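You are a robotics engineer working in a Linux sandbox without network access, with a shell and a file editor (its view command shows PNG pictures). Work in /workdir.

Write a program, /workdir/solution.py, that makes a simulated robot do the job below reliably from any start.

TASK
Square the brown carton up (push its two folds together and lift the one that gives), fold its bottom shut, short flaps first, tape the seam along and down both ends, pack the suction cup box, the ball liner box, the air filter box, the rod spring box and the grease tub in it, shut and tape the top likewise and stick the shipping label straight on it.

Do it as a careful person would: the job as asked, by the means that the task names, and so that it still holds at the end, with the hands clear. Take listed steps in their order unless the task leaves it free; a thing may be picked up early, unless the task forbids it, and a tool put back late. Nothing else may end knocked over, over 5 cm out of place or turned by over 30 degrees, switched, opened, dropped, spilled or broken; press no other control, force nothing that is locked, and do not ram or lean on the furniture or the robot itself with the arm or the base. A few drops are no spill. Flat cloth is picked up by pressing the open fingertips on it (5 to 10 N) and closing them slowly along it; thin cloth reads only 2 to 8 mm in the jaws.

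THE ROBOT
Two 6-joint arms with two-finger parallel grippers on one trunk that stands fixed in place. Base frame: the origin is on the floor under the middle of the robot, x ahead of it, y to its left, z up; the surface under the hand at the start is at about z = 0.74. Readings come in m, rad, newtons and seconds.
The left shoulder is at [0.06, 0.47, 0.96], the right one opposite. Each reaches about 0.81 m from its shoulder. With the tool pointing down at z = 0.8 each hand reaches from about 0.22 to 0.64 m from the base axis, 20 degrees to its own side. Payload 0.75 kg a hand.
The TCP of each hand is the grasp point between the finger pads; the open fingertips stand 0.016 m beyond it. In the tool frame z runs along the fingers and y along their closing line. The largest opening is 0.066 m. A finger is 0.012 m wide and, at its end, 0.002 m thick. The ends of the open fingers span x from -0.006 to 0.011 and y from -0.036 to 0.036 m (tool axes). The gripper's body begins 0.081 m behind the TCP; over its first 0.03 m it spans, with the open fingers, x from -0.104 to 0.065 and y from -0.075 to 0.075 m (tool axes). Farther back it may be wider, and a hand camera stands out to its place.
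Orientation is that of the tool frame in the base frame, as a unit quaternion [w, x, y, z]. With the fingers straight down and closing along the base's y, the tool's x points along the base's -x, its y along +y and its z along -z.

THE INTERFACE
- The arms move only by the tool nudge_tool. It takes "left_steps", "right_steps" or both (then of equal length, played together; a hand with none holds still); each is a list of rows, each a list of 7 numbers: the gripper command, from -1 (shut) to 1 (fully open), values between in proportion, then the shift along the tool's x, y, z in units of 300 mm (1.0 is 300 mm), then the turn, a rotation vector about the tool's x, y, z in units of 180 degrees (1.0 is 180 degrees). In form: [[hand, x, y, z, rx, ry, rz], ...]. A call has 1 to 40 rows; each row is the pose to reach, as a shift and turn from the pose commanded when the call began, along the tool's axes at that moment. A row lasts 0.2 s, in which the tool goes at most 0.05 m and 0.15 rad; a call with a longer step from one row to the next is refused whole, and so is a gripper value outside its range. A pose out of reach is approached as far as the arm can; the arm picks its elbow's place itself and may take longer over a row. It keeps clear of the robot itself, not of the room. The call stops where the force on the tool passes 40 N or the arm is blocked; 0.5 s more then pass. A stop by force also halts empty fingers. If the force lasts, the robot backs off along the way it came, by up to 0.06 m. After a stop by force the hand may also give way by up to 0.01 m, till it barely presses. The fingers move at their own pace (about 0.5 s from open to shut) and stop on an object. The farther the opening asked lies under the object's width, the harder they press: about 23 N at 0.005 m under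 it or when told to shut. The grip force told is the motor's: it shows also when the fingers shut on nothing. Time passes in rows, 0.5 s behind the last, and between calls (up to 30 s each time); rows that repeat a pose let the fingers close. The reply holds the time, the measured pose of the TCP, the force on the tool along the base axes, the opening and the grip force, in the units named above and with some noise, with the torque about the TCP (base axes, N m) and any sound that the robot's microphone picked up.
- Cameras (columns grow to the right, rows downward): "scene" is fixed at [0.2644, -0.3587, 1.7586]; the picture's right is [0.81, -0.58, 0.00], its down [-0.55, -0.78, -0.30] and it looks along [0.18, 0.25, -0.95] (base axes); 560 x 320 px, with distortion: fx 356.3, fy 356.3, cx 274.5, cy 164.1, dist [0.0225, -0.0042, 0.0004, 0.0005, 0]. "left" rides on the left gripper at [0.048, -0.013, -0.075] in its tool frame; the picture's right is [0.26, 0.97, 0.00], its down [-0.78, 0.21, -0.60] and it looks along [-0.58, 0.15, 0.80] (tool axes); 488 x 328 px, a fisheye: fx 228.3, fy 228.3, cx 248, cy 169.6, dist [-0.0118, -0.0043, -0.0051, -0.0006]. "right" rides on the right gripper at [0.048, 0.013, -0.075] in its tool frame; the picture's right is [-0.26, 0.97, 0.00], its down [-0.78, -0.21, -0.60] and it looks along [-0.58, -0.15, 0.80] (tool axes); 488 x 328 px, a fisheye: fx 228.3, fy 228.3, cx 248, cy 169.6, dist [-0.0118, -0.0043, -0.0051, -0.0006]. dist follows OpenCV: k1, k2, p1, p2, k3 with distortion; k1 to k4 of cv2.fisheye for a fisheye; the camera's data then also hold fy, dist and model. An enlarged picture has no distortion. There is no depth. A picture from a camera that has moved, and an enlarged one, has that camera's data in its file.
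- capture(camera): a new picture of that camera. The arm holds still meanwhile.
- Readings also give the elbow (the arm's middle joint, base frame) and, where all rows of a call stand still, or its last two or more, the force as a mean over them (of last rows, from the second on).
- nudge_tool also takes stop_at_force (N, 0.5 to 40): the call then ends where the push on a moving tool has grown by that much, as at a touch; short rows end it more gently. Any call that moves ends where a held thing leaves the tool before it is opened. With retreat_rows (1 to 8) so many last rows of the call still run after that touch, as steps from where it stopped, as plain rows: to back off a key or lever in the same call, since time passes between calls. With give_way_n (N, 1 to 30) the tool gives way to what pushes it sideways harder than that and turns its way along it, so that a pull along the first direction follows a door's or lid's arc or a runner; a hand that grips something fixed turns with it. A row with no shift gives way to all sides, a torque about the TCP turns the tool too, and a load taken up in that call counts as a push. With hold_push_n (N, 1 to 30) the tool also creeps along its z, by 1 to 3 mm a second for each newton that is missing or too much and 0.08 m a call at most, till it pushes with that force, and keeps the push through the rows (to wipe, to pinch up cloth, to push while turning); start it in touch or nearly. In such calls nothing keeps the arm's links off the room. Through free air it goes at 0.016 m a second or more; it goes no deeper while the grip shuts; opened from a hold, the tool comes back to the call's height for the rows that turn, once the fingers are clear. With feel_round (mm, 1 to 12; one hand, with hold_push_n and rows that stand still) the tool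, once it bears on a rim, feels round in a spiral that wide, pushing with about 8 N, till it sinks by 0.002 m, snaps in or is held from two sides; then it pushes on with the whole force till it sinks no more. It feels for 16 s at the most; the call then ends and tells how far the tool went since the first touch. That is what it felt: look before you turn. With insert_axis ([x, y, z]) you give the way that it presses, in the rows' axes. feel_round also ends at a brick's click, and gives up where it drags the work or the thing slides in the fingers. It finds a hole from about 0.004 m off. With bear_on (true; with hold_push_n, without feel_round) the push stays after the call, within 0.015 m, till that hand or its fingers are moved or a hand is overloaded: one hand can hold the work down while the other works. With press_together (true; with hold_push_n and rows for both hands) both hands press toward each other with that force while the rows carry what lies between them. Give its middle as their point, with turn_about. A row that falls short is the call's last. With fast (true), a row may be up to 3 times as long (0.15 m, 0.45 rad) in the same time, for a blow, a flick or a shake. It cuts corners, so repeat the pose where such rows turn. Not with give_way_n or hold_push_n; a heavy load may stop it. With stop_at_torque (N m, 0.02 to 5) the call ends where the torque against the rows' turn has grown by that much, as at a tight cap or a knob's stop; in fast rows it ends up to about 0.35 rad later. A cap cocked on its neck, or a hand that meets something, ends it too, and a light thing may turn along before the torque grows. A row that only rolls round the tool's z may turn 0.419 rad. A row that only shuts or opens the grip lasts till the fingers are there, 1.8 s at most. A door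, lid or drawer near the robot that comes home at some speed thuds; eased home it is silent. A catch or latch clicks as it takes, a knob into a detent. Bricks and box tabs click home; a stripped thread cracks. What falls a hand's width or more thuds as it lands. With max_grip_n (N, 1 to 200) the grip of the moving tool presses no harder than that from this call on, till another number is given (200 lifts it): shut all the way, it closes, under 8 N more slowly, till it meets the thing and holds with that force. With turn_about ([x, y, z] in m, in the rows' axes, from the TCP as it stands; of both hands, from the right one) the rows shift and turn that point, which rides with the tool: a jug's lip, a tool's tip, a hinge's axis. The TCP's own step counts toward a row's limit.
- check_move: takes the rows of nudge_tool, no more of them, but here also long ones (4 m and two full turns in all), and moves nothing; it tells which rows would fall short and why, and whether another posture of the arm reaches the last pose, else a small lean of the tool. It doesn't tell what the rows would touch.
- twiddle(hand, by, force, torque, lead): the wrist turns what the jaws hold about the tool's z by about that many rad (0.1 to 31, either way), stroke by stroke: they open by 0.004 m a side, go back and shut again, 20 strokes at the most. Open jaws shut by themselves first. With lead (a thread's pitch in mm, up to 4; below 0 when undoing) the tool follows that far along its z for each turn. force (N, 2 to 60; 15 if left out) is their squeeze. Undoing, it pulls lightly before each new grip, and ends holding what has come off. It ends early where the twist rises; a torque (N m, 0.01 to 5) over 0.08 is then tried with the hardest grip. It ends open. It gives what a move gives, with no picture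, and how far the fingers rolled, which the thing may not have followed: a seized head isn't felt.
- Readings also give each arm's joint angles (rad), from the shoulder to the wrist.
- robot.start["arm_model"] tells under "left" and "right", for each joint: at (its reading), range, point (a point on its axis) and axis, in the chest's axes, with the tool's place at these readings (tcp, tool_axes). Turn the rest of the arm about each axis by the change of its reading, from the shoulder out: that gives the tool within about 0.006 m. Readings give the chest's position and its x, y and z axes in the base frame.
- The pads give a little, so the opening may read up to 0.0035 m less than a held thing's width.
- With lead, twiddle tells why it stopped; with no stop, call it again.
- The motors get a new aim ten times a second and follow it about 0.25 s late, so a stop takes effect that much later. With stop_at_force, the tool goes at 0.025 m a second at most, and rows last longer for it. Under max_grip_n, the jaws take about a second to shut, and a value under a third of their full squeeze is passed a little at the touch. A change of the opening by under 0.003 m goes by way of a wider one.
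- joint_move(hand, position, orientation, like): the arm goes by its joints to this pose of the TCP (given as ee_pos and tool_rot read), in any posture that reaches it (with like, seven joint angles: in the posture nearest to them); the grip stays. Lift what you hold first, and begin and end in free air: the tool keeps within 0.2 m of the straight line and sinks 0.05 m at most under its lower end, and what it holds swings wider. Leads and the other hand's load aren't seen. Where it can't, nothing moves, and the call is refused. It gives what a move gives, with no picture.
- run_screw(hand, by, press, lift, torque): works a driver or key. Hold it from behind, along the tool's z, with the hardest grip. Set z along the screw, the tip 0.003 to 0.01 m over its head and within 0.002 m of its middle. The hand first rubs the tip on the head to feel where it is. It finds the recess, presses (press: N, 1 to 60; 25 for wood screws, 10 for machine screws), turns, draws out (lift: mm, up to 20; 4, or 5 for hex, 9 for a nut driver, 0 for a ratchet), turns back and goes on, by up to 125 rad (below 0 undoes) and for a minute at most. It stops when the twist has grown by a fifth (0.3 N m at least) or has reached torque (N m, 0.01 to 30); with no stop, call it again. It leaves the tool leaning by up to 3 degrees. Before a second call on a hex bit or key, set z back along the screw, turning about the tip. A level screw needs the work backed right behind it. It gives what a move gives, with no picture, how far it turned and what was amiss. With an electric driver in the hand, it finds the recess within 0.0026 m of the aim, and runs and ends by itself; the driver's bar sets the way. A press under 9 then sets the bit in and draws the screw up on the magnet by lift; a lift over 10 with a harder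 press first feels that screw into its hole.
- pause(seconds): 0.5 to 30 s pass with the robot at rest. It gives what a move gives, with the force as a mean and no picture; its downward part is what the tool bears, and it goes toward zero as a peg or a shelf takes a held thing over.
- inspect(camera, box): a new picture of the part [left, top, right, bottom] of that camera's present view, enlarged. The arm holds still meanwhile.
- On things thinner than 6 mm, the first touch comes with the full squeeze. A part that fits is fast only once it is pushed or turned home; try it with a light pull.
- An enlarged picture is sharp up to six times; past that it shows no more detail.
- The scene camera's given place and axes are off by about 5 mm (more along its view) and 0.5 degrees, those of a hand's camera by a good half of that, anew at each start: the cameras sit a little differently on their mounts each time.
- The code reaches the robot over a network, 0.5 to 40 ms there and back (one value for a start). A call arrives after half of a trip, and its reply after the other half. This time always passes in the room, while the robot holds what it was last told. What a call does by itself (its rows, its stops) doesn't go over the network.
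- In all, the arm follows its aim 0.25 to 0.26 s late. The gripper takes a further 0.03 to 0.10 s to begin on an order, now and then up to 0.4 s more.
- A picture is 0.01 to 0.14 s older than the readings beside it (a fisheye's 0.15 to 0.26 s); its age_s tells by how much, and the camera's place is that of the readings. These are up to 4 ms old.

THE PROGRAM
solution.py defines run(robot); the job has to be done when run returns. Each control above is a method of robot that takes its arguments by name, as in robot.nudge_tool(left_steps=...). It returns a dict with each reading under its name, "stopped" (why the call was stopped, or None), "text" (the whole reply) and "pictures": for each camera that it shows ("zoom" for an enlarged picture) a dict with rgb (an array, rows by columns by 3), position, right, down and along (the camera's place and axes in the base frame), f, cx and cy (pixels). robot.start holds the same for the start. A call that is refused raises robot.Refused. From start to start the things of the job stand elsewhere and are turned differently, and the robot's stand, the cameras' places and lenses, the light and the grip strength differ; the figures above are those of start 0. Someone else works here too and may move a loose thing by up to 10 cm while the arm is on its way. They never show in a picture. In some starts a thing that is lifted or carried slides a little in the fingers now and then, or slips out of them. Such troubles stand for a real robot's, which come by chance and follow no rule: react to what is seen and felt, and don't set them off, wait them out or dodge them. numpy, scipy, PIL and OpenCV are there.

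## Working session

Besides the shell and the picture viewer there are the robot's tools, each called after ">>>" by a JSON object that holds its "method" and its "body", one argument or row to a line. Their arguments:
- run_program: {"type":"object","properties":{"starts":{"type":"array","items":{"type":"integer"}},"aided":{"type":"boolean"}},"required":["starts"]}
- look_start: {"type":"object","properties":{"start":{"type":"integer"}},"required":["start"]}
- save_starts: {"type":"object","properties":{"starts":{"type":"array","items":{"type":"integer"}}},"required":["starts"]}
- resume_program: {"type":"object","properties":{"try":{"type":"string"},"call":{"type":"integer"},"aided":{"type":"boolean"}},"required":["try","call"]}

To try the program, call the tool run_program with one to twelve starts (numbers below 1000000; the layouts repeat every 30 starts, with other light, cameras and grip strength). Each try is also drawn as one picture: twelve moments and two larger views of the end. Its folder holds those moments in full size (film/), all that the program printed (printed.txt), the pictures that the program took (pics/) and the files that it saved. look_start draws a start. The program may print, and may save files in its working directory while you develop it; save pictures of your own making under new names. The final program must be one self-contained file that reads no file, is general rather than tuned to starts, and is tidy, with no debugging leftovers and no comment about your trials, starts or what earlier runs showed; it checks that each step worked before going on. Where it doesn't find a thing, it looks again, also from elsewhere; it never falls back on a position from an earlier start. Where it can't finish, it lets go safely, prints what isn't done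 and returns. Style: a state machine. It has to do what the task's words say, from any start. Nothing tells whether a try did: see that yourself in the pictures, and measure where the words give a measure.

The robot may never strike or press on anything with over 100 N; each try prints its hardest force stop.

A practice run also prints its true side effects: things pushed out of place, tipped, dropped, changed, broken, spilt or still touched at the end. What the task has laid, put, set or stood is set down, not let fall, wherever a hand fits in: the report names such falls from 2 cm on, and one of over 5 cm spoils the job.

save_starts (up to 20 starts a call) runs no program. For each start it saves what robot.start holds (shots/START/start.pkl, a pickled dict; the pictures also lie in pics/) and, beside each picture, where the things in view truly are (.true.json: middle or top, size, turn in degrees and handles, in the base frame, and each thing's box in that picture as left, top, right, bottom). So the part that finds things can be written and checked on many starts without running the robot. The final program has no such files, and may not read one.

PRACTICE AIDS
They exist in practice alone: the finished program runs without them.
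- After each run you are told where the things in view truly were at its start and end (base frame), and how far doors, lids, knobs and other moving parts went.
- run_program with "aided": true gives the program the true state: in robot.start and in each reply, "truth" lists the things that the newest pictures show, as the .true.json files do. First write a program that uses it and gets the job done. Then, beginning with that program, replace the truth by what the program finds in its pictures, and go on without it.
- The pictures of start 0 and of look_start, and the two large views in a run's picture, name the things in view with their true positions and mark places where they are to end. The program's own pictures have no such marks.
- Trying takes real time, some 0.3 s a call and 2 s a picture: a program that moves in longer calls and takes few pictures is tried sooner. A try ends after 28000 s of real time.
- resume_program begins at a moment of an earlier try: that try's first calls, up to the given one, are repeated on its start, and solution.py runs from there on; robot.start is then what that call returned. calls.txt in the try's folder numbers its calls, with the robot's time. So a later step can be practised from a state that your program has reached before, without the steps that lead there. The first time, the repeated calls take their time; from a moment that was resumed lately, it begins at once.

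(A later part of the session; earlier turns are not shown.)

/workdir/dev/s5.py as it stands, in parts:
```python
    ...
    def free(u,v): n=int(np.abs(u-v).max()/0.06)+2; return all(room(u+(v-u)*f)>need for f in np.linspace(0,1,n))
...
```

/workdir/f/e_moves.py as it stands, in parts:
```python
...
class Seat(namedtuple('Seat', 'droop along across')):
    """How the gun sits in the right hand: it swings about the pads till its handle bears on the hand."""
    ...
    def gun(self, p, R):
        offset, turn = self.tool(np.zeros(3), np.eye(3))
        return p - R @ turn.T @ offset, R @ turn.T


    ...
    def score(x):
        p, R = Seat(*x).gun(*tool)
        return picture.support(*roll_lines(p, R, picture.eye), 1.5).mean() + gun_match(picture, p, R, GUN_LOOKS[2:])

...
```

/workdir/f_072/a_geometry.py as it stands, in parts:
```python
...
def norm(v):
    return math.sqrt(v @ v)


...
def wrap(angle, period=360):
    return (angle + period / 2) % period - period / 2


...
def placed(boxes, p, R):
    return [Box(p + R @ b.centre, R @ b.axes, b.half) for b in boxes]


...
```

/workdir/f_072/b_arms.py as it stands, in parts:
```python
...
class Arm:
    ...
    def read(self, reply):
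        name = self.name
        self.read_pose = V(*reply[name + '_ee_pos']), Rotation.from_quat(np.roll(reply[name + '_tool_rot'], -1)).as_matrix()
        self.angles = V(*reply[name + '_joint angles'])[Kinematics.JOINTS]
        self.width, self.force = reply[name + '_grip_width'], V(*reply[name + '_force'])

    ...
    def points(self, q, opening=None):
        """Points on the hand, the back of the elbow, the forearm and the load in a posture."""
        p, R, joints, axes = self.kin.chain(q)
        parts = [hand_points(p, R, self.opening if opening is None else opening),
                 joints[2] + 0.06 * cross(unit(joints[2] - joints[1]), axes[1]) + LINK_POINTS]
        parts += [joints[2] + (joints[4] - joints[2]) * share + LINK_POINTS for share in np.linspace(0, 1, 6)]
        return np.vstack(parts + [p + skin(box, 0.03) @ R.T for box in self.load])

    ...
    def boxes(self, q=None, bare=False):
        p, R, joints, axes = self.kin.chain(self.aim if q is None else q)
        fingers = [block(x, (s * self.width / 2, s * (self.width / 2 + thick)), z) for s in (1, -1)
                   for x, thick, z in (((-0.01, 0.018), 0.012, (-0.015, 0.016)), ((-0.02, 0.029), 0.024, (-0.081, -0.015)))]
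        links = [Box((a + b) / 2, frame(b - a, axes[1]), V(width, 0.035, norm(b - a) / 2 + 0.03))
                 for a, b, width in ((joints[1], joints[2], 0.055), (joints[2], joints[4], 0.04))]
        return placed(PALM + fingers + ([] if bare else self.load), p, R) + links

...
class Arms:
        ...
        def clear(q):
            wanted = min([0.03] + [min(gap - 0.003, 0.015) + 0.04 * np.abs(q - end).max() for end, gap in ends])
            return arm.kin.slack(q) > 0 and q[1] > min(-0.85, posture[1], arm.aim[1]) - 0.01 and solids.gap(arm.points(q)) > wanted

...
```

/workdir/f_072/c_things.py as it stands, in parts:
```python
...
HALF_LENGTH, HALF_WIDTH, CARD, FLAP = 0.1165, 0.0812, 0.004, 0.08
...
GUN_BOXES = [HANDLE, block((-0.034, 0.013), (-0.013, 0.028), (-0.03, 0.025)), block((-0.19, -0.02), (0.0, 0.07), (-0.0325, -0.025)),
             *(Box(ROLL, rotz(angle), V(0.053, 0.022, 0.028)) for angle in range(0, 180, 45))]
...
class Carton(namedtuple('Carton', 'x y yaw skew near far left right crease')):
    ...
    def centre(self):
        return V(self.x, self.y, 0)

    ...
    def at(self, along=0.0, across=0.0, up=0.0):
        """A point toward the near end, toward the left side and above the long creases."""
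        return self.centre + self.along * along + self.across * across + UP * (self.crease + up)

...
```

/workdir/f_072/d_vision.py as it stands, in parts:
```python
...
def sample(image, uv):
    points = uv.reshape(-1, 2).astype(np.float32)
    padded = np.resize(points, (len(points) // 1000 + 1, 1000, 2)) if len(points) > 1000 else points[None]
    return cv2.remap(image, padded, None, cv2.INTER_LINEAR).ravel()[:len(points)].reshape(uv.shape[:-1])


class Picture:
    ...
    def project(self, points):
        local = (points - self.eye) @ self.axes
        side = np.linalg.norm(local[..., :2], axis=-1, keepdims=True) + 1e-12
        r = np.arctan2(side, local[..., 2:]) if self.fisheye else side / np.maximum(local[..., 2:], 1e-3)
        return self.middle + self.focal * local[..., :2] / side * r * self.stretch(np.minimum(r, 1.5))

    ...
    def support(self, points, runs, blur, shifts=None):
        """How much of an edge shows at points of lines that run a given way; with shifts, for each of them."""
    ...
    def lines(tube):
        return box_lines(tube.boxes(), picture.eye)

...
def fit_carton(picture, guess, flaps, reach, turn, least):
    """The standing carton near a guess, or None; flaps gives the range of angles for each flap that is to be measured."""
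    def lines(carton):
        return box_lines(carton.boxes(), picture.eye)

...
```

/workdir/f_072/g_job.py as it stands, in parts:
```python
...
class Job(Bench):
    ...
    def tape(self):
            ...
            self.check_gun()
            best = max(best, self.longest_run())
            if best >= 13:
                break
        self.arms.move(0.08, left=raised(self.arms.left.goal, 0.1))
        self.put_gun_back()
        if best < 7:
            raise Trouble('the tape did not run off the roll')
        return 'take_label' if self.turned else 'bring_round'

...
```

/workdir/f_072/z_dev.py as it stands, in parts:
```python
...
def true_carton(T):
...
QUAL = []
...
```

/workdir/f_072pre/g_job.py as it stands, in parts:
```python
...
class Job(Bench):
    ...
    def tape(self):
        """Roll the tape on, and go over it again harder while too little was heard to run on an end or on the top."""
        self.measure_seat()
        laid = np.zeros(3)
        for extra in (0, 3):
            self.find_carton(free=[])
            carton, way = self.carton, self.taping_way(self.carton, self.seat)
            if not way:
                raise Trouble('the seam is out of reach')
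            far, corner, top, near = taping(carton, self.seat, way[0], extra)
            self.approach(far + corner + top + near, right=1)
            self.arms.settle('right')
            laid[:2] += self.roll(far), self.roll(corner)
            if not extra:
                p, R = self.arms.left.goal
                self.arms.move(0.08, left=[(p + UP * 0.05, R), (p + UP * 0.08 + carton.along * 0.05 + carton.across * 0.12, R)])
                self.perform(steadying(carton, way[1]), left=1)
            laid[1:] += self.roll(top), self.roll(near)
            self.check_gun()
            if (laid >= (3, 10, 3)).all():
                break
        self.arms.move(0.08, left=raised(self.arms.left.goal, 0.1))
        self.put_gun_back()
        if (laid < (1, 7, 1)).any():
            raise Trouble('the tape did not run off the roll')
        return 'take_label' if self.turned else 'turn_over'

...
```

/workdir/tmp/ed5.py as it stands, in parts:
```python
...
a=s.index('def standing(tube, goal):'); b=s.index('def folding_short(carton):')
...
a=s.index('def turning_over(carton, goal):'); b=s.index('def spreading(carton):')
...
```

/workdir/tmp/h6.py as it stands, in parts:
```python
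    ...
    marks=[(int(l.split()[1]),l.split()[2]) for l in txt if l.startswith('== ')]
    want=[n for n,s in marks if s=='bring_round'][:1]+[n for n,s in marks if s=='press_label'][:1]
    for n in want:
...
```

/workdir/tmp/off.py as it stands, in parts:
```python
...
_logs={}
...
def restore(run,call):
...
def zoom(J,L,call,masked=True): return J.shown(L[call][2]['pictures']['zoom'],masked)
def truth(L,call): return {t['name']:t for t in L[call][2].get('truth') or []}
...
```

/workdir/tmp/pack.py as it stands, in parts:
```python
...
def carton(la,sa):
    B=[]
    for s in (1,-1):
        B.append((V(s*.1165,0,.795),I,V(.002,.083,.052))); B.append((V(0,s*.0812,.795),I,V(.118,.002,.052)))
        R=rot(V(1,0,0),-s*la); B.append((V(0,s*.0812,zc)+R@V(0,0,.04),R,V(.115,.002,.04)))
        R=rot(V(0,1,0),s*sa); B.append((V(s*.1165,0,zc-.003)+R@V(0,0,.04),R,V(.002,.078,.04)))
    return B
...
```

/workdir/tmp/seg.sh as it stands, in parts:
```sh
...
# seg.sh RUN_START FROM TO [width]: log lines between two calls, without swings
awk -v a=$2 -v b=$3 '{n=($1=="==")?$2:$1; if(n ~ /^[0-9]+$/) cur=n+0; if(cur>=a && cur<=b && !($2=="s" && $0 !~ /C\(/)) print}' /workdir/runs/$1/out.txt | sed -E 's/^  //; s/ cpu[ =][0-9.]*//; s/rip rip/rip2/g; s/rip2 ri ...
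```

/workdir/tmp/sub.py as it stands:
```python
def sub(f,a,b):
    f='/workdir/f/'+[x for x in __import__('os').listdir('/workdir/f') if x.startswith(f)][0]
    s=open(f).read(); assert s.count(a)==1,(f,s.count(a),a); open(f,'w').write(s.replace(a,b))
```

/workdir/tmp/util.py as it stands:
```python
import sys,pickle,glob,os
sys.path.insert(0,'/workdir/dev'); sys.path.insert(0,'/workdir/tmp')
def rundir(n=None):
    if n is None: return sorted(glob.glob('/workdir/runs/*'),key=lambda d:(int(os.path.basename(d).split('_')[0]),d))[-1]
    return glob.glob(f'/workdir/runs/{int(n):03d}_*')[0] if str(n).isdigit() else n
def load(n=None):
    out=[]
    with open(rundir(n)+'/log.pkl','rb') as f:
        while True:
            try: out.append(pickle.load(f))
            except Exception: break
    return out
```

View /workdir/tmp/a.png

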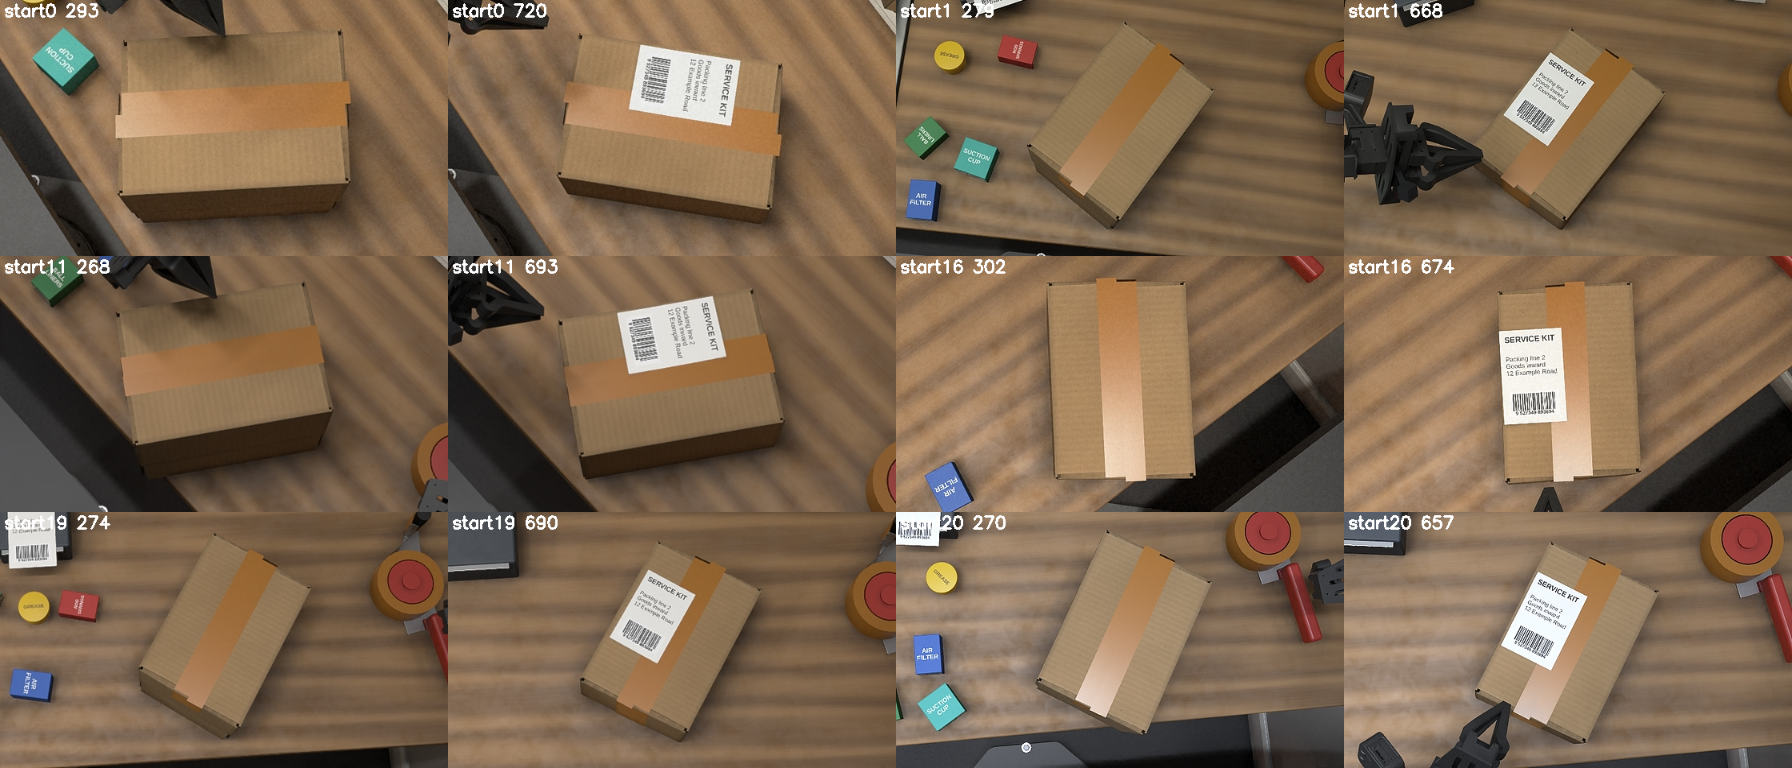

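```bash
cd /workdir; for s in 11 1; do awk '/^== .* tape /{p=1} p; /ROLL/{p=0}' runs/072_start$s/out.txt | grep -v " s [LR]\| m L" | sed -E 's/ (CUP|FILT|GREA|LINE|SPRI)\([^)]*\)[-0-9\/]*//g; s/GUN\([^)]*\)[-0-9\/]*//; s/ \{.name.*//; s/ true .* q / q /; s/rip/r/g' | cut -c1-150; done; cat tmp/h11.py
```

```text
== 235 tape t=342 cpu=29
  237 m R (428 -314 1059) lag(-0 -3 -6) F(4 5 -4) w22 >> 
  238 m R (427 -314 1059) lag(-0 -3 -5) F(4 5 -5) w22 
  SEAT Seat(droop=50.125, along=-0.1985, across=-0.008749999999999999)
  240 SEE carton (392 -156) yaw 147 skew 1 flaps [90. 90. 90. 90.] ERR (4 1) -0.1 q 0.53 cpu 0.7
  WAY (0, 55)
  241 m R (518 -220 1152) lag(-2 0 -9) F(-7 -3 -8) w22 >> 
  242 m R (521 -218 1159) lag(0 1 -3) F(-6 -2 -8) w22 >> 
  243 m R (558 -243 1054) lag(1 0 -0) F(-8 -2 -8) w22 >> 
  244 m R (530 -216 1054) lag(-2 11 -1) F(12 1 -2) w23 >> 
  245 m R (509 -203 1110) lag(-7 13 1) F(2 -1 -5) w23 >> 
  246 m R (488 -199 1116) lag(4 -4 1) F(8 2 0) w22 r >> 
  247 m R (424 -155 1118) lag(3 -1 3) F(6 3 4) w22 r r >> 
  254 m R (219 -22 1086) lag(1 0 -1) F(2 -7 -2) w22 r r r r r r r r >> 
  255 m R (121 41 977) lag(0 0 -2) F(3 -7 -3) w22 >> 
  256 m R (148 21 977) lag(-10 4 -2) F(-6 11 -6) w22 r >> 
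  257 m R (149 20 928) lag(-8 3 0) F(-4 -1 -2) w23 r r >> 
  258 m R (156 18 1114) lag(-3 2 -5) F(-1 -0 -7) w23 snap >> 
  259 m R (361 -114 1225) lag(-1 2 -1) F(-4 -4 -10) w23 >> 
  ROLL rrrrrrrrrrrrrrs 14
== 632 tape t=990 cpu=64
  634 m R (418 -249 1113) lag(1 -2 -9) F(4 6 -3) w22 >> 
  635 m R (428 -232 1054) lag(0 -1 -10) F(-0 -3 -5) w22 >> 
  636 m R (428 -232 1053) lag(0 -1 -11) F(-2 -4 -4) w22 
  SEAT Seat(droop=51.125, along=-0.1945, across=-0.007249999999999998)
  638 SEE carton (428 -140) yaw 147 skew -0 flaps [90. 90. 90. 90.] ERR (1 1) -0.4 q 0.48 cpu 0.6
  WAY (0, 55)
  639 m R (535 -217 1154) lag(2 -1 -10) F(-8 -3 -8) w22 >> 
  640 m R (556 -206 1076) lag(0 0 -5) F(-2 -0 -3) w22 >> 
  641 m R (557 -208 1075) lag(1 -2 -6) F(-1 -2 -5) w22 
  642 m R (591 -232 984) lag(0 -2 -2) F(-9 -3 -6) w22 >> 
  643 m R (560 -203 980) lag(-6 10 -6) F(12 -0 -4) w23 r >> 
  644 m R (544 -193 1021) lag(-6 10 -8) F(10 -1 -5) w23 r r >> 
  645 m R (520 -184 1038) lag(2 -2 2) F(5 3 5) w22 r >> 
  646 m R (459 -143 1037) lag(3 -3 1) F(6 4 4) w22 r r r >> 
  653 m R (251 -6 999) lag(-4 1 -8) F(-0 -7 -5) w22 r r r r r r r r >> 
  654 m R (171 48 930) lag(0 0 -2) F(2 -7 -2) w22 >> 
  655 m R (200 27 927) lag(-8 3 -5) F(-6 9 -6) w22 >> 
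  656 m R (202 26 893) lag(-6 2 -0) F(-4 1 -1) w22 r >> 
  657 m R (195 32 1033) lag(-2 1 -7) F(-1 -0 -7) w22 snap >> 
  658 m R (401 -102 1141) lag(2 1 -6) F(-2 -2 -8) w22 >> 
  ROLL rrrrrrrrrrrrrrrrs 16
== 244 tape t=361 cpu=29
  246 m R (345 -319 1030) lag(0 -1 -4) F(3 4 -5) w22 >> 
  247 m R (345 -310 990) lag(-3 1 -5) F(0 -2 -3) w22 >> 
  248 m R (345 -310 990) lag(-3 1 -5) F(1 -2 -4) w22 
  SEAT Seat(droop=50.125, along=-0.1955, across=-0.008249999999999999)
  250 SEE carton (388 -149) yaw 148 skew -1 flaps [90. 90. 90. 90.] ERR (0 -5) -0.5 q 0.62 cpu 0.7
  WAY (0, 55)
  251 m R (446 -248 1295) lag(3 -1 -9) F(-5 -2 -9) w22 >> 
  252 m R (521 -213 1148) lag(3 -1 -11) F(-6 -4 -9) w22 >> 
  253 m R (520 -211 1150) lag(2 1 -9) F(-1 0 -6) w22 
  254 m R (550 -236 1054) lag(-3 -2 2) F(-8 -0 -7) w22 >> 
  255 m R (524 -215 1053) lag(-4 4 1) F(12 -1 -2) w22 r >> 
  256 m R (505 -199 1110) lag(-7 9 4) F(5 -3 -7) w22 r r r >> 
  257 m R (480 -192 1115) lag(0 -4 3) F(7 2 3) w22 >> 
  258 m R (416 -151 1116) lag(-0 -3 3) F(5 4 3) w22 r r r >> 
  265 m R (210 -18 1082) lag(-3 0 -3) F(1 -4 -5) w22 r r r r r r r r >> 
  266 m R (116 42 981) lag(-1 -1 3) F(3 -7 -3) w22 >> 
  267 m R (143 21 977) lag(-11 2 -1) F(-6 9 -6) w22 r >> C(391 -144 916)149 
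  268 m R (145 21 932) lag(-9 1 4) F(-5 3 -1) w22 r r >> 
  269 m R (152 18 1115) lag(-3 -1 -2) F(-1 2 -6) w22 snap >> 
  270 m R (356 -111 1225) lag(-2 -0 1) F(-3 -6 -9) w22 >> 
  ROLL rrrrrrrrrrrrrrrrrrs 18
== 602 tape t=964 cpu=61
  604 m R (333 -273 1149) lag(-2 0 -3) F(2 4 -2) w22 >> 
  605 m R (346 -232 1062) lag(-2 -2 -3) F(-0 -2 -2) w22 >> 
  606 m R (346 -232 1061) lag(-2 -2 -4) F(0 -0 -2) w22 
  SEAT Seat(droop=54.25, along=-0.19675, across=-0.009)
  608 SEE carton (435 -143) yaw 146 skew 0 flaps [90. 90. 90. 90.] ERR (-0 -5) -0.5 q 0.67 cpu 0.7
  WAY (0, 55)
  609 m R (541 -220 1157) lag(1 -1 -9) F(-6 -2 -7) w22 >> 
  610 m R (562 -210 1079) lag(-1 -1 -4) F(-3 -2 -4) w22 >> 
  611 m R (563 -210 1079) lag(0 -1 -4) F(-5 -2 -7) w22 
  612 m R (596 -231 984) lag(-2 1 -4) F(-9 -2 -5) w22 >> 
  613 m R (570 -208 983) lag(-3 8 -5) F(13 -2 -4) w22 r >> 
  614 m R (551 -194 1029) lag(-6 11 -2) F(7 -2 -4) w22 r r r >> 
  615 m R (525 -185 1036) lag(-1 -1 -1) F(2 -0 1) w22 >> 
  616 m R (465 -144 1036) lag(2 -2 -1) F(6 3 3) w22 r r r >> 
  623 m R (258 -7 1001) lag(-4 2 -8) F(0 -6 -4) w22 r r r r r r r >> 
  624 m R (176 46 931) lag(-2 -1 -2) F(2 -7 -2) w22 >> 
  625 m R (204 26 928) lag(-10 3 -4) F(-5 10 -7) w22 >> 
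  626 m R (206 24 892) lag(-9 1 -1) F(-4 -0 -1) w22 r r r >> 
  627 m R (200 32 1035) lag(-4 2 -6) F(0 2 -7) w22 snap >> 
  628 m R (405 -103 1147) lag(-1 2 -1) F(-3 -4 -7) w22 >> 
  ROLL rrrrrrrrrrrrrrrrrs 17
from off import *
import re
for spec in sys.argv[1:]:
    run,idx=spec.split(':'); txt=open(f'/workdir/runs/{run}/out.txt').read().split('\n')
    marks=[(int(l.split()[1]),l.split()[2]) for l in txt if l.startswith('== ')]
    i=[i for i,(n,s) in enumerate(marks) if s=='tape'][int(idx)]; lo,hi=marks[i][0],marks[i+1][0]
    seg=txt[txt.index([l for l in txt if l.startswith(f'== {lo} tape')][0]):]
    seat=Seat(*map(float,re.findall(r'=(-?[\d.]+)',[l for l in seg if 'SEAT' in l][0])[:3])); print(spec,[round(v,3) for v in seat])
    see=[l for l in seg if 'SEE carton' in l][0]; k0=int(see.split()[0]); print(see[:90])
    for k in range(k0+2,min(hi,k0+21)):
        J,L=restore(run,k)
        if 'right_steps' not in L[k][1]: continue
        c,yaw,_=true_carton(truth(L,k)); C=J.carton._replace(x=c[0],y=c[1],yaw=yaw); a=J.arms.right
        p,R=seat.gun(*a.pose); T=truth(L,k).get('red tape gun'); d=p-C.at(up=CARD/2)
        e=(V(*T['centre'])-(p+R@(ROLL-V(0.0345,0.0077,0)))) if T else np.zeros(3)
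        lean=math.degrees(math.atan2(-R[:,0]@C.along,-R[2,0])); snd=''.join(w[0] for l in L[k][2]['text'].split('\n') if l.startswith('heard') for w in l[7:].split(', '))
        print(f"  {k} roller {d@C.along*1000:.0f} {d@C.across*1000:.0f} {d[2]*1000:.0f} lean {lean:.0f} F {a.force@C.along:.0f} {a.force[2]:.0f} w {a.width*1000:.0f} err {e@C.along*1000:.0f} {e@C.across*1000:.0f} {e[2]*1000:.0f} C {c[0]*1000:.0f} {c[1]*1000:.0f} {yaw:.0f} {snd}")
```

```bash
cd /workdir/tmp; python3 h11.py 072_start11:0 072_start11:1 072_start0:1 072_start20:0 072_start20:1 072_start6:0 | grep -v "lean [0-9]* F .* XX" | awk '!/roller/ || ($5<12 && $5>-70)' | cut -c1-110
```

```text
072_start11:0 [50.125, -0.199, -0.009]
  240 SEE carton (392 -156) yaw 147 skew 1 flaps [90. 90. 90. 90.] ERR (4 1) -0.1 true lb9
  243 roller -154 3 -54 lean 0 F 6 -8 w 22 err 4 -3 3 C 389 -157 147 
  244 roller -118 8 -55 lean 1 F -9 -2 w 23 err 0 -3 4 C 389 -157 147 
  245 roller -112 9 -1 lean 6 F -3 -5 w 23 err -1 -3 5 C 389 -157 147 
  246 roller -119 1 5 lean 15 F -5 0 w 22 err 3 -4 2 C 389 -157 147 r
  247 roller -47 3 7 lean 16 F -3 4 w 22 err 1 -3 3 C 389 -156 147 rr
  253 roller 83 0 5 lean 36 F -3 -1 w 22 err 2 -4 4 C 390 -154 147 rrrrrrr
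  254 roller 116 -1 4 lean 43 F -5 -2 w 22 err 2 -4 4 C 390 -154 147 r
  255 roller 155 -1 -12 lean 80 F -7 -3 w 22 err 2 -4 2 C 390 -154 147 
  256 roller 122 -1 -12 lean 81 F 11 -6 w 22 err 2 -4 -1 C 390 -154 147 r
  257 roller 121 -1 -61 lean 81 F 2 -2 w 23 err 3 -5 -2 C 391 -154 147 rr
072_start11:1 [51.125, -0.195, -0.007]
  638 SEE carton (428 -140) yaw 147 skew -0 flaps [90. 90. 90. 90.] ERR (1 1) -0.4 true lt
  642 roller -152 -4 -44 lean 0 F 6 -6 w 22 err 3 -3 3 C 427 -141 147 
  643 roller -112 1 -48 lean 0 F -10 -4 w 23 err -1 -4 4 C 427 -141 147 r
  644 roller -112 1 -10 lean 6 F -9 -5 w 23 err -1 -3 4 C 427 -141 147 rr
  645 roller -111 -0 6 lean 14 F -3 5 w 22 err 3 -4 1 C 427 -141 147 r
  646 roller -44 -1 6 lean 16 F -3 4 w 22 err 2 -3 1 C 428 -141 147 rrr
  652 roller 87 1 2 lean 37 F -3 1 w 22 err 3 -4 2 C 428 -141 147 rrrrrrr
  653 roller 127 -2 -5 lean 42 F -4 -5 w 22 err 3 -4 1 C 428 -141 147 r
  654 roller 159 1 -10 lean 71 F -6 -2 w 22 err 2 -4 2 C 428 -141 147 
  655 roller 124 1 -14 lean 71 F 10 -6 w 22 err 3 -3 -0 C 428 -141 147 
  656 roller 122 2 -48 lean 71 F 4 -1 w 22 err 3 -3 -1 C 428 -141 147 r
072_start0:1 [52.125, -0.198, -0.009]
  624 SEE carton (528 -217) yaw 137 skew 2 flaps [90. 90. 90. 90.] ERR (90 -79) -11.0 true
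  632 roller -395 -132 -1 lean 24 F 6 -5 w 22 err -3 4 -6 C 427 -124 148 
072_start20:0 [48.125, -0.204, -0.01]
  241 SEE carton (395 -148) yaw 146 skew -2 flaps [90. 90. 90. 90.] ERR (3 -2) -0.9 true l
  244 roller -157 -4 -54 lean 0 F 5 -7 w 22 err 2 2 -0 C 393 -146 147 
  245 roller -123 -0 -55 lean 1 F -9 -2 w 22 err 0 2 1 C 393 -146 147 
  246 roller -118 3 1 lean 7 F -5 -6 w 22 err -2 2 2 C 393 -146 147 rrrr
  247 roller -124 -8 3 lean 15 F -6 3 w 22 err 0 2 0 C 393 -146 147 
  248 roller -50 -0 9 lean 17 F -2 5 w 22 err -0 -0 2 C 393 -146 147 r
  254 roller 79 -0 6 lean 37 F -4 2 w 22 err -0 -0 1 C 394 -145 147 rrrrr
  255 roller 112 -1 6 lean 43 F -4 1 w 22 err 0 -0 1 C 394 -144 147 rr
  256 roller 154 -2 -13 lean 80 F -7 -3 w 22 err -5 2 -1 C 394 -144 147 
  257 roller 130 7 -15 lean 81 F 11 -7 w 22 err -5 1 -3 C 403 -152 150 r
  258 roller 129 7 -62 lean 80 F 6 -0 w 22 err -4 1 -3 C 403 -152 150 rr
072_start20:1 [53.125, -0.202, -0.009]
  600 SEE carton (438 -140) yaw 147 skew 1 flaps [90. 90. 90. 90.] ERR (1 -2) -0.9 true lt
  604 roller -156 -4 -42 lean 1 F 7 -6 w 22 err 2 2 4 C 437 -138 148 
  605 roller -119 -1 -45 lean 1 F -8 -6 w 22 err -1 2 4 C 437 -138 148 r
  606 roller -112 5 -1 lean 7 F -8 -1 w 22 err -1 3 4 C 437 -139 148 rrr
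  607 roller -112 -3 5 lean 14 F -3 1 w 22 err 2 2 3 C 437 -139 148 
  608 roller -45 -2 5 lean 16 F -3 2 w 22 err 2 2 3 C 437 -139 148 rrr
  615 roller 84 1 4 lean 36 F -3 1 w 22 err 3 1 2 C 437 -139 148 rrrrrrr
  616 roller 124 -2 -5 lean 42 F -4 -5 w 22 err 3 1 1 C 437 -139 148 r
  617 roller 159 1 -11 lean 70 F -6 -2 w 22 err 4 1 1 C 437 -139 148 
  618 roller 123 1 -15 lean 70 F 9 -6 w 22 err 4 1 -0 C 437 -139 148 r
  619 roller 122 1 -50 lean 70 F 3 -1 w 22 err 4 1 -1 C 437 -139 148 r
072_start6:0 [53.0, -0.197, -0.005]
  277 SEE carton (395 -151) yaw 144 skew -1 flaps [90. 90. 90. 90.] ERR (6 2) -1.4 true lb
  281 roller -157 -1 -60 lean -0 F 4 -6 w 22 err 3 -4 5 C 389 -153 145 
  282 roller -125 1 -61 lean 1 F -10 -3 w 22 err 0 -4 5 C 389 -153 145 
  283 roller -122 1 -12 lean 6 F -7 -6 w 22 err 1 -3 5 C 389 -153 145 rr
  284 roller -126 -3 -1 lean 15 F -4 1 w 22 err 2 -4 3 C 389 -153 145 r
  285 roller -51 4 5 lean 17 F -2 5 w 22 err 0 -4 5 C 389 -153 145 r
  291 roller 82 4 0 lean 37 F -4 -1 w 22 err 1 -2 4 C 391 -150 145 rrrrrr
  292 roller 115 3 -1 lean 43 F -4 -2 w 22 err 2 -2 5 C 391 -150 145 rr
  293 roller 154 4 -14 lean 81 F -7 -3 w 22 err 1 0 0 C 392 -150 145 
  294 roller 125 5 -17 lean 81 F 12 -5 w 22 err 2 -1 -1 C 395 -153 146 r
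  295 roller 125 8 -62 lean 81 F 4 -1 w 22 err 1 -1 -1 C 395 -154 146 rr
```

```bash
cd /workdir; ls runs/072_start11 | grep -v ck_; ls runs/072_start11/film; ls runs/072_start11/pics | wc -l; python3 -c "
import cv2,glob
for f in sorted(glob.glob('runs/072_start11/film/*'))[-3:]: print(f, cv2.imread(f).shape if f.endswith('png') or f.endswith('jpg') else '')"
```

```text
calls.txt
film
film.png
log.pkl
out.txt
pics
printed.txt
solution.py
00_0s.png
01_38s.png
02_85s.png
03_122s.png
04_173s.png
05_274s.png
06_381s.png
07_590s.png
08_698s.png
09_816s.png
10_1006s.png
11_1159s.png
198
runs/072_start11/film/09_816s.png (400, 640, 3)
runs/072_start11/film/10_1006s.png (400, 640, 3)
runs/072_start11/film/11_1159s.png (400, 640, 3)
```

```bash
cd /workdir; python3 -c "
import cv2,glob,numpy as np
ims=[]
for s in (11,0,1,16,19,20):
    im=cv2.imread(f'runs/072_start{s}/film.png'); print(im.shape)
    h=im.shape[0]; ims.append(im[int(h*0.58):])
w=ims[0].shape[1]
cv2.imwrite('tmp/a.png',np.vstack(ims[:2]))"
```

```text
(1000, 1280, 3)
(1000, 1280, 3)
(1000, 1280, 3)
(1000, 1280, 3)
(1000, 1280, 3)
(1000, 1280, 3)
```

View /workdir/tmp/a.png

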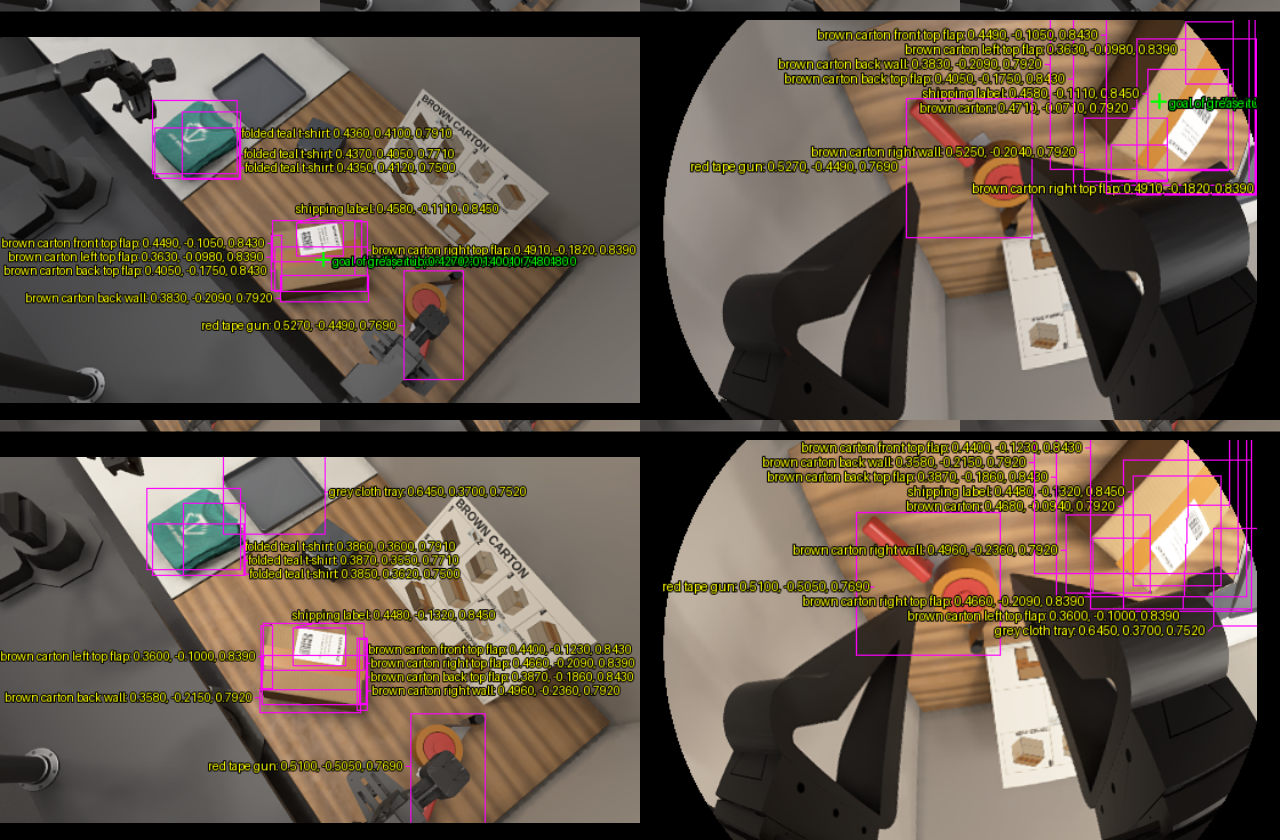

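```bash
cd /workdir; cat tmp/sub.py; cat tmp/h10.py 2>/dev/null | head -30; cat > tmp/j5.py <<'E'
# refit the occluded carton looks of logged runs
import sys; sys.path.insert(0,'/workdir/tmp')
from off import *
import re
for d in sorted(glob.glob('/workdir/runs/'+sys.argv[1])):
    run=os.path.basename(d); txt=open(d+'/out.txt').read().split('\n'); state=None; out=[]; seat=None; n0=0; first=False
    for l in txt:
        if l.startswith('== '): n0,state=int(l.split()[1]),l.split()[2]; first=True
        if 'SEAT' in l: seat=Seat(*map(float,re.findall(r'=(-?[\d.]+)',l)[:3]))
        if 'SEE carton' in l and state in ('tape','hold_flaps','fold_right') and first:
            first=False; k=int(l.split()[0]); J,L=restore(run,k-1)
            while L[k-1][0]=='inspect' and k-1>n0 and not (state=='tape' and L[k-2][0]=='nudge_tool'): k-=1
            if state=='tape': J.arms.right.load=placed(GUN_BOXES,*seat.gun(np.zeros(3),np.eye(3)))
            P=zoom(J,L,k); c,yaw,_=true_carton(truth(L,k))
            if c is None: continue
            for par in ((0.035,14,0),(0.09,24,0))[:1+(state=='tape')]:
                QUAL.clear(); f=fit_carton(P,J.carton,{},*par)
                out.append(f'{state[:4]} {norm(f.centre[:2]-c[:2])*1000:.0f}/{wrap(f.yaw-yaw,180):.0f} q{QUAL[-1]*100:.0f}')
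    print(run,' | '.join(out),flush=True)
    _logs.clear()
E
(python3 tmp/j5.py '072_start[0-9]' > tmp/o1 & python3 tmp/j5.py '072_start??' > tmp/o2; wait); cat tmp/o1 tmp/o2
```

```text
def sub(f,a,b):
    f='/workdir/f/'+[x for x in __import__('os').listdir('/workdir/f') if x.startswith(f)][0]
    s=open(f).read(); assert s.count(a)==1,(f,s.count(a),a); open(f,'w').write(s.replace(a,b))
from off import *
for run in ['071_start%d'%n for n in (3,12,2,4,14,6,19,23)]:
    txt=open(f'/workdir/runs/{run}/out.txt').read().split('\n')
    marks=[(int(l.split()[1]),l.split()[2]) for l in txt if l.startswith('== ')]
    hi=[n for n,s in marks if s=='spread'][0]; print(run)
    for k in range(hi-8,hi-2):
        J,L=restore(run,k); T=truth(L,k); ins=T.get('brown carton inside'); w=T.get('brown carton')
        l,r=J.arms.left,J.arms.right; ax=unit(l.tip-r.tip); s=''
        if ins:
            d=V(*ins['top'])-r.tip; d-=ax*(d@ax); side=cross(UP,ax); s=f"inside off axis {norm(d)*1000:.0f} at {math.degrees(math.atan2(d@side,d[2])):.0f} yaw {ins['yaw']%180:.0f}"
        y=r.pose[1][:,1]; side=cross(UP,ax)
        print('  ',k,f'span {norm(l.tip-r.tip)*1000:.0f} axis {bearing(ax):.0f}/{math.degrees(math.asin(ax[2])):.0f} hand turn {math.degrees(math.atan2(y@side,y[2])):.0f} y.ax {math.degrees(math.asin(y@ax)):.1f} FL {l.force@ax:.0f} FR {r.force@ax:.0f} w {r.width*1000:.0f}',s)
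072_start0 fold 2/-0 q47 | hold 2/-1 q55 | tape 4/-0 q44 | tape 4/-0 q43 | fold 5/0 q51 | hold 4/0 q55 | tape 22/0 q38 | tape 56/-2 q33 | hold 4/-1 q51 | tape 7/0 q50 | tape 6/-0 q51
072_start11 fold 3/0 q46 | hold 4/-0 q53 | tape 4/-0 q53 | tape 4/-0 q52 | fold 4/-0 q61 | hold 3/1 q60 | tape 1/-1 q48 | tape 116/-4 q28Traceback (most recent call last):
  File "/workdir/tmp/j5.py", line 20, in <module>
    _logs.clear()
    ^^^^^
NameError: name '_logs' is not defined
Traceback (most recent call last):
  File "/workdir/tmp/j5.py", line 20, in <module>
    _logs.clear()
    ^^^^^
NameError: name '_logs' is not defined
```

```bash
cd /workdir; sed -i 's/    _logs.clear()/    import off; off._logs.clear()/' tmp/j5.py; cat > tmp/e1.py <<'E'
from sub import sub
sub('d_','''        """For each direction across it, how much of an edge runs through each pixel, from 0 to 1."""''',
 '''        """For each direction across it, how much of an edge runs through each pixel: up to 0.9, below 0 on bare ground."""''')
sub('d_','layers.append(strength / (strength + 0.04) * free)','layers.append((strength / (strength + 0.04) - 0.1) * free)')
sub('d_','scores = (picture.support(*lines(guess), blur, shifts) - 0.1).sum(1)','scores = picture.support(*lines(guess), blur, shifts).sum(1)')
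sub('d_','return (picture.support(*lines(type(shape)(*x)), 0.9) - 0.1).sum()','return picture.support(*lines(type(shape)(*x)), 0.9).sum()')
sub('d_','''    points, runs = lines(shape)
    seen = sample(picture.free, picture.project(points)).sum()
    return score(shape), picture.support(points, runs, 0.9).sum() / max(seen, 0.4 * len(points)), shape''',
'''    free = sample(picture.free, picture.project(lines(shape)[0]))
    return score(shape), score(shape) / max(free.sum(), 0.4 * len(free)), shape''')
sub('d_','return tube if quality > 0.42 else None','return tube if quality > 0.32 else None')
sub('d_','return tube if quality > 0.25 else None','return tube if quality > 0.16 else None')
sub('d_','(picture.support(points, runs, 0.9) - 0.15).sum()','(picture.support(points, runs, 0.9) - 0.05).sum()')
sub('e_','if score(best) > 0.7 else None','if score(best) > 0.6 else None')
sub('f_','((0.035, 14, 0.4), (0.09, 24, 0.26), (0.12, 36, 0.24))','((0.035, 14, 0.3), (0.09, 24, 0.2), (0.12, 36, 0.16))')
sub('f_','self.arms[hand].boxes(bare=True)])','self.arms[hand].boxes()])')
E
(cd tmp; python3 e1.py); (python3 tmp/j5.py '072_start[0-9]' > tmp/o1 & python3 tmp/j5.py '072_start??' > tmp/o2; wait); cat tmp/o1 tmp/o2; grep -h "SEE \(opened\|flat\)" runs/07[012]_start*/out.txt | sed -E 's/.*SEE (\w+).* q ([0-9.]+).*/\1 \2/' | sort | uniq -c | awk '{printf "%s:%s(%s) ", substr($2,1,1),$3,$1}'
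```

```text
072_start0 fold 2/-0 q37 | hold 2/-1 q45 | tape 4/-0 q41 | tape 4/-0 q39 | fold 5/0 q41 | hold 4/0 q45 | tape 6/-1 q23 | tape 6/0 q25 | hold 4/-1 q41 | tape 7/1 q33 | tape 7/0 q34
072_start1 fold 6/1 q51 | hold 5/-0 q56 | tape 5/-1 q53 | tape 5/-0 q53 | fold 7/-1 q58 | hold 7/0 q57 | tape 5/-1 q57 | tape 5/-0 q57
072_start5 fold 3/-0 q49 | hold 3/-0 q53 | tape 4/0 q52 | tape 4/0 q52
072_start6 fold 6/-0 q40 | hold 5/-1 q47 | tape 7/-2 q47 | tape 7/-1 q49
072_start7 fold 3/1 q32 | hold 3/1 q44 | tape 5/1 q51 | tape 4/1 q51 | hold 4/2 q31 | hold 4/2 q31 | hold 3/1 q29
072_start8 fold 10/0 q28 | hold 9/0 q41 | tape 7/0 q42 | tape 10/0 q39
072_start11 fold 3/0 q38 | hold 4/-0 q45 | tape 4/-0 q44 | tape 4/-0 q43 | fold 4/-0 q52 | hold 3/1 q50 | tape 1/0 q31 | tape 1/-0 q31
072_start15 
072_start16 fold 10/-0 q46 | hold 10/1 q50 | tape 10/0 q50 | tape 10/1 q49 | fold 10/-0 q52 | hold 9/0 q52 | tape 9/1 q56 | tape 9/1 q56
072_start19 fold 7/-0 q51 | hold 7/0 q55 | tape 4/0 q47 | tape 4/0 q47 | fold 6/0 q60 | hold 6/1 q59 | tape 3/1 q57 | tape 4/1 q56
072_start20 fold 4/-0 q40 | hold 3/0 q45 | tape 4/-1 q49 | tape 4/-1 q49 | fold 4/-0 q58 | hold 4/-0 q57 | tape 2/-1 q54 | tape 2/-1 q54
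072_start23 fold 2/1 q47 | hold 2/1 q55 | tape 4/1 q47 | tape 1/1 q47 | fold 3/1 q51 | hold 3/1 q52 | tape 5/1 q33 | tape 5/2 q32
f:0.48(3) f:0.49(3) f:0.51(1) f:0.53(4) f:0.54(6) f:0.55(5) f:0.56(6) f:0.57(3) f:0.58(2) f:0.59(5) f:0.60(6) f:0.61(3) f:0.62(8) f:0.63(8) f:0.64(7) f:0.65(4) f:0.66(9) f:0.67(14) f:0.68(10) f:0.69(7) f:0.70(12) f:0.71(5) f:0.72(6) f:0.74(2) o:0.27(1) o:0.42(1) o:0.44(1) o:0.45(2) o:0.47(2) o:0.48(1) o:0.49(1) o:0.50(1) o:0.53(1) o:0.56(1) o:0.58(1) o:0.59(1) o:0.61(3) o:0.62(2) o:0.64(4) o:0.65(3) o:0.66(1) o:0.67(2) o:0.68(1) o:0.69(1) o:0.72(1) 
```

```bash
cd /workdir; cat > tmp/j6.py <<'E'
import sys; sys.path.insert(0,'/workdir/tmp')
from off import *
import off
def stand_out(picture, points, across):
    rows=points[:,None]+np.array([*np.linspace(-0.014,0.014,8),*np.linspace(0.045,0.07,4),*np.linspace(-0.045,-0.07,4)])[:,None]*across
    uv=picture.project(rows)
    col=np.stack([sample(np.ascontiguousarray(picture.colour[...,n]),uv) for n in range(3)],-1)
    d=np.median(col[:,:8],1)-np.median(col[:,8:],1)
    return d
for d in sorted(glob.glob('/workdir/runs/07[12]_start*')):
    run=os.path.basename(d); txt=open(d+'/out.txt').read().split('\n'); first=False
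    for l in txt:
        if l.startswith('== '): state=l.split()[2]; first=True
        if 'SEE carton' in l and state in ('bring_round','turn_over','take_label','hold_flaps') and first:
            first=False; k=int(l.split()[0])
            if state=='hold_flaps' and (run[:3]=='071' or k>400): continue
            J,L=restore(run,k); P=zoom(J,L,k); v=l.replace('(',' ').replace(')',' ').split()
            C=J.carton._replace(x=float(v[3])/1000,y=float(v[4])/1000,yaw=float(v[6]))
            pts=np.array([C.at(a,0,CARD/2) for a in np.linspace(-.1,.1,9)]); D=stand_out(P,pts,C.across)
            free=sample(P.free,P.project(pts))
            print(run[2:].replace('_start','-'),state[:4],' '.join('--' if f<.9 else f'{100*math.hypot(*x[1:]):02.0f}' for x,f in zip(D,free)),'|',' '.join(f'{100*x[0]:.0f}' for x in D))
    off._logs.clear()
E
python3 tmp/j6.py
```

```text
1-12 turn 51 48 47 44 42 40 38 36 33 | -25 -25 -23 -14 -9 -15 -11 -5 -11
1-12 take 51 48 46 45 43 42 41 39 36 | -25 -26 -21 -16 -14 -18 -14 -10 -14
1-14 turn 40 37 36 35 34 32 30 28 27 | -20 -17 -17 -16 -15 -13 -11 -11 -9
1-14 take 40 39 37 36 35 33 32 30 13 | -20 -19 -17 -16 -16 -14 -12 -12 -7
1-19 turn 01 02 01 28 22 17 13 10 08 | -2 -6 -4 -13 -7 -3 0 6 13
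1-19 turn 01 30 24 19 14 11 08 08 09 | -4 -14 -9 -5 0 5 11 17 22
1-19 turn 27 22 18 13 10 08 08 10 13 | -13 -7 -2 1 6 12 19 22 29
1-2 turn 38 34 30 25 19 14 09 07 09 | -18 -16 -14 -8 -3 2 10 16 22
1-23 turn 26 21 17 16 16 09 07 00 01 | 4 2 8 5 8 21 15 2 2
1-3 turn 43 40 36 31 26 21 15 10 07 | -20 -20 -18 -13 -9 -5 1 8 15
1-3 take 44 41 38 34 30 25 20 14 03 | -21 -20 -17 -16 -13 -9 -4 1 4
1-4 turn 20 14 09 06 06 10 16 20 22 | -7 -2 5 11 16 24 32 36 39
1-4 take 32 28 24 18 13 10 07 06 09 | -13 -11 -9 2 11 11 15 25 24
1-6 turn 03 10 29 23 18 12 08 07 10 | -12 -1 -12 -7 -4 3 12 18 26
1-6 turn 30 25 20 14 09 07 09 13 17 | -12 -9 -6 2 10 15 25 33 41
2-0 hold 18 18 -- -- -- -- -- 01 00 | -14 3 -62 -1 0 -5 -103 -1 -2
2-0 brin 29 23 20 17 12 09 06 04 07 | -11 -10 -6 3 11 9 17 22 20
2-0 take 27 22 19 16 13 12 08 07 05 | -10 -8 -2 5 6 5 12 15 16
2-1 hold -- -- -- -- -- 01 01 01 00 | -7 -12 -0 51 -7 -5 -1 0 -1
2-1 brin 44 40 36 31 26 21 14 09 07 | -21 -20 -18 -13 -9 -6 1 9 15
2-1 take 45 42 39 34 31 25 21 16 11 | -23 -20 -17 -15 -13 -9 -5 -2 5
2-11 hold 17 -- -- -- -- -- 01 01 01 | -17 -18 -18 2 -33 -146 -0 -1 -2
2-11 brin 30 28 26 24 20 20 18 13 10 | -13 -12 -11 -0 7 4 4 15 10
2-11 take 34 31 30 28 24 23 22 18 15 | -16 -14 -12 -5 1 -2 -1 8 3
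2-16 hold -- -- -- -- -- -- 02 02 01 | -38 -5 -41 -12 -47 -1 0 1 -0
2-16 brin 25 19 13 08 07 09 14 18 20 | -9 -6 1 8 16 23 33 38 39
2-16 take 27 22 16 11 07 08 13 18 22 | -10 -7 -1 5 13 20 27 37 44
2-19 hold -- -- -- -- -- 01 01 01 01 | -10 -58 -46 38 -11 -3 -1 -1 -1
2-19 brin 41 39 36 32 28 23 18 13 09 | -19 -19 -18 -13 -10 -8 -2 3 9
2-19 take 43 41 38 35 31 27 23 18 14 | -21 -19 -18 -16 -14 -11 -7 -4 2
2-20 hold -- -- -- -- -- 01 00 00 01 | -24 -2 -63 17 -72 -3 0 -1 1
2-20 brin 35 29 23 18 12 07 07 11 16 | -16 -13 -8 -2 3 10 20 29 36
2-20 take 36 31 26 21 16 10 06 08 12 | -17 -14 -10 -5 -2 5 14 21 31
2-23 hold 03 09 -- -- -- -- -- 01 00 | -14 6 -65 -26 -3 -24 -154 -2 -2
2-23 brin 34 30 28 26 20 17 15 09 07 | -16 -14 -10 -4 5 4 8 17 15
2-23 take 34 33 31 28 24 22 20 14 11 | -15 -17 -12 -4 0 -4 0 11 8
2-5 hold 01 02 -- -- -- -- -- -- 01 | -27 -27 -12 -18 -2 2 71 -2 -2
2-5 brin 43 41 41 41 35 34 33 24 21 | -21 -21 -20 -13 -4 -10 -6 2 -4
2-6 hold -- -- -- -- -- 00 01 01 00 | -18 -8 3 47 -63 -2 -2 0 1
2-6 brin 40 35 31 26 20 15 09 07 08 | -19 -16 -14 -9 -4 -1 8 16 22
2-7 hold -- -- -- -- -- -- 01 01 01 | -29 -8 -8 -6 7 -3 -1 -0 -1
2-7 hold -- -- -- -- -- 12 08 09 12 | -28 -10 -38 9 2 3 16 22 31
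2-7 hold -- -- -- -- -- 12 07 09 12 | -29 -7 -38 7 1 5 16 22 31
2-7 hold -- -- -- -- -- 11 08 10 13 | -28 -10 -38 1 3 5 16 23 30
2-8 hold 05 01 -- -- -- -- -- -- 01 | -10 -16 -1 -30 5 4 -30 -49 -3
2-8 brin 07 05 04 04 06 07 07 09 08 | 2 2 4 9 13 15 19 18 20
```

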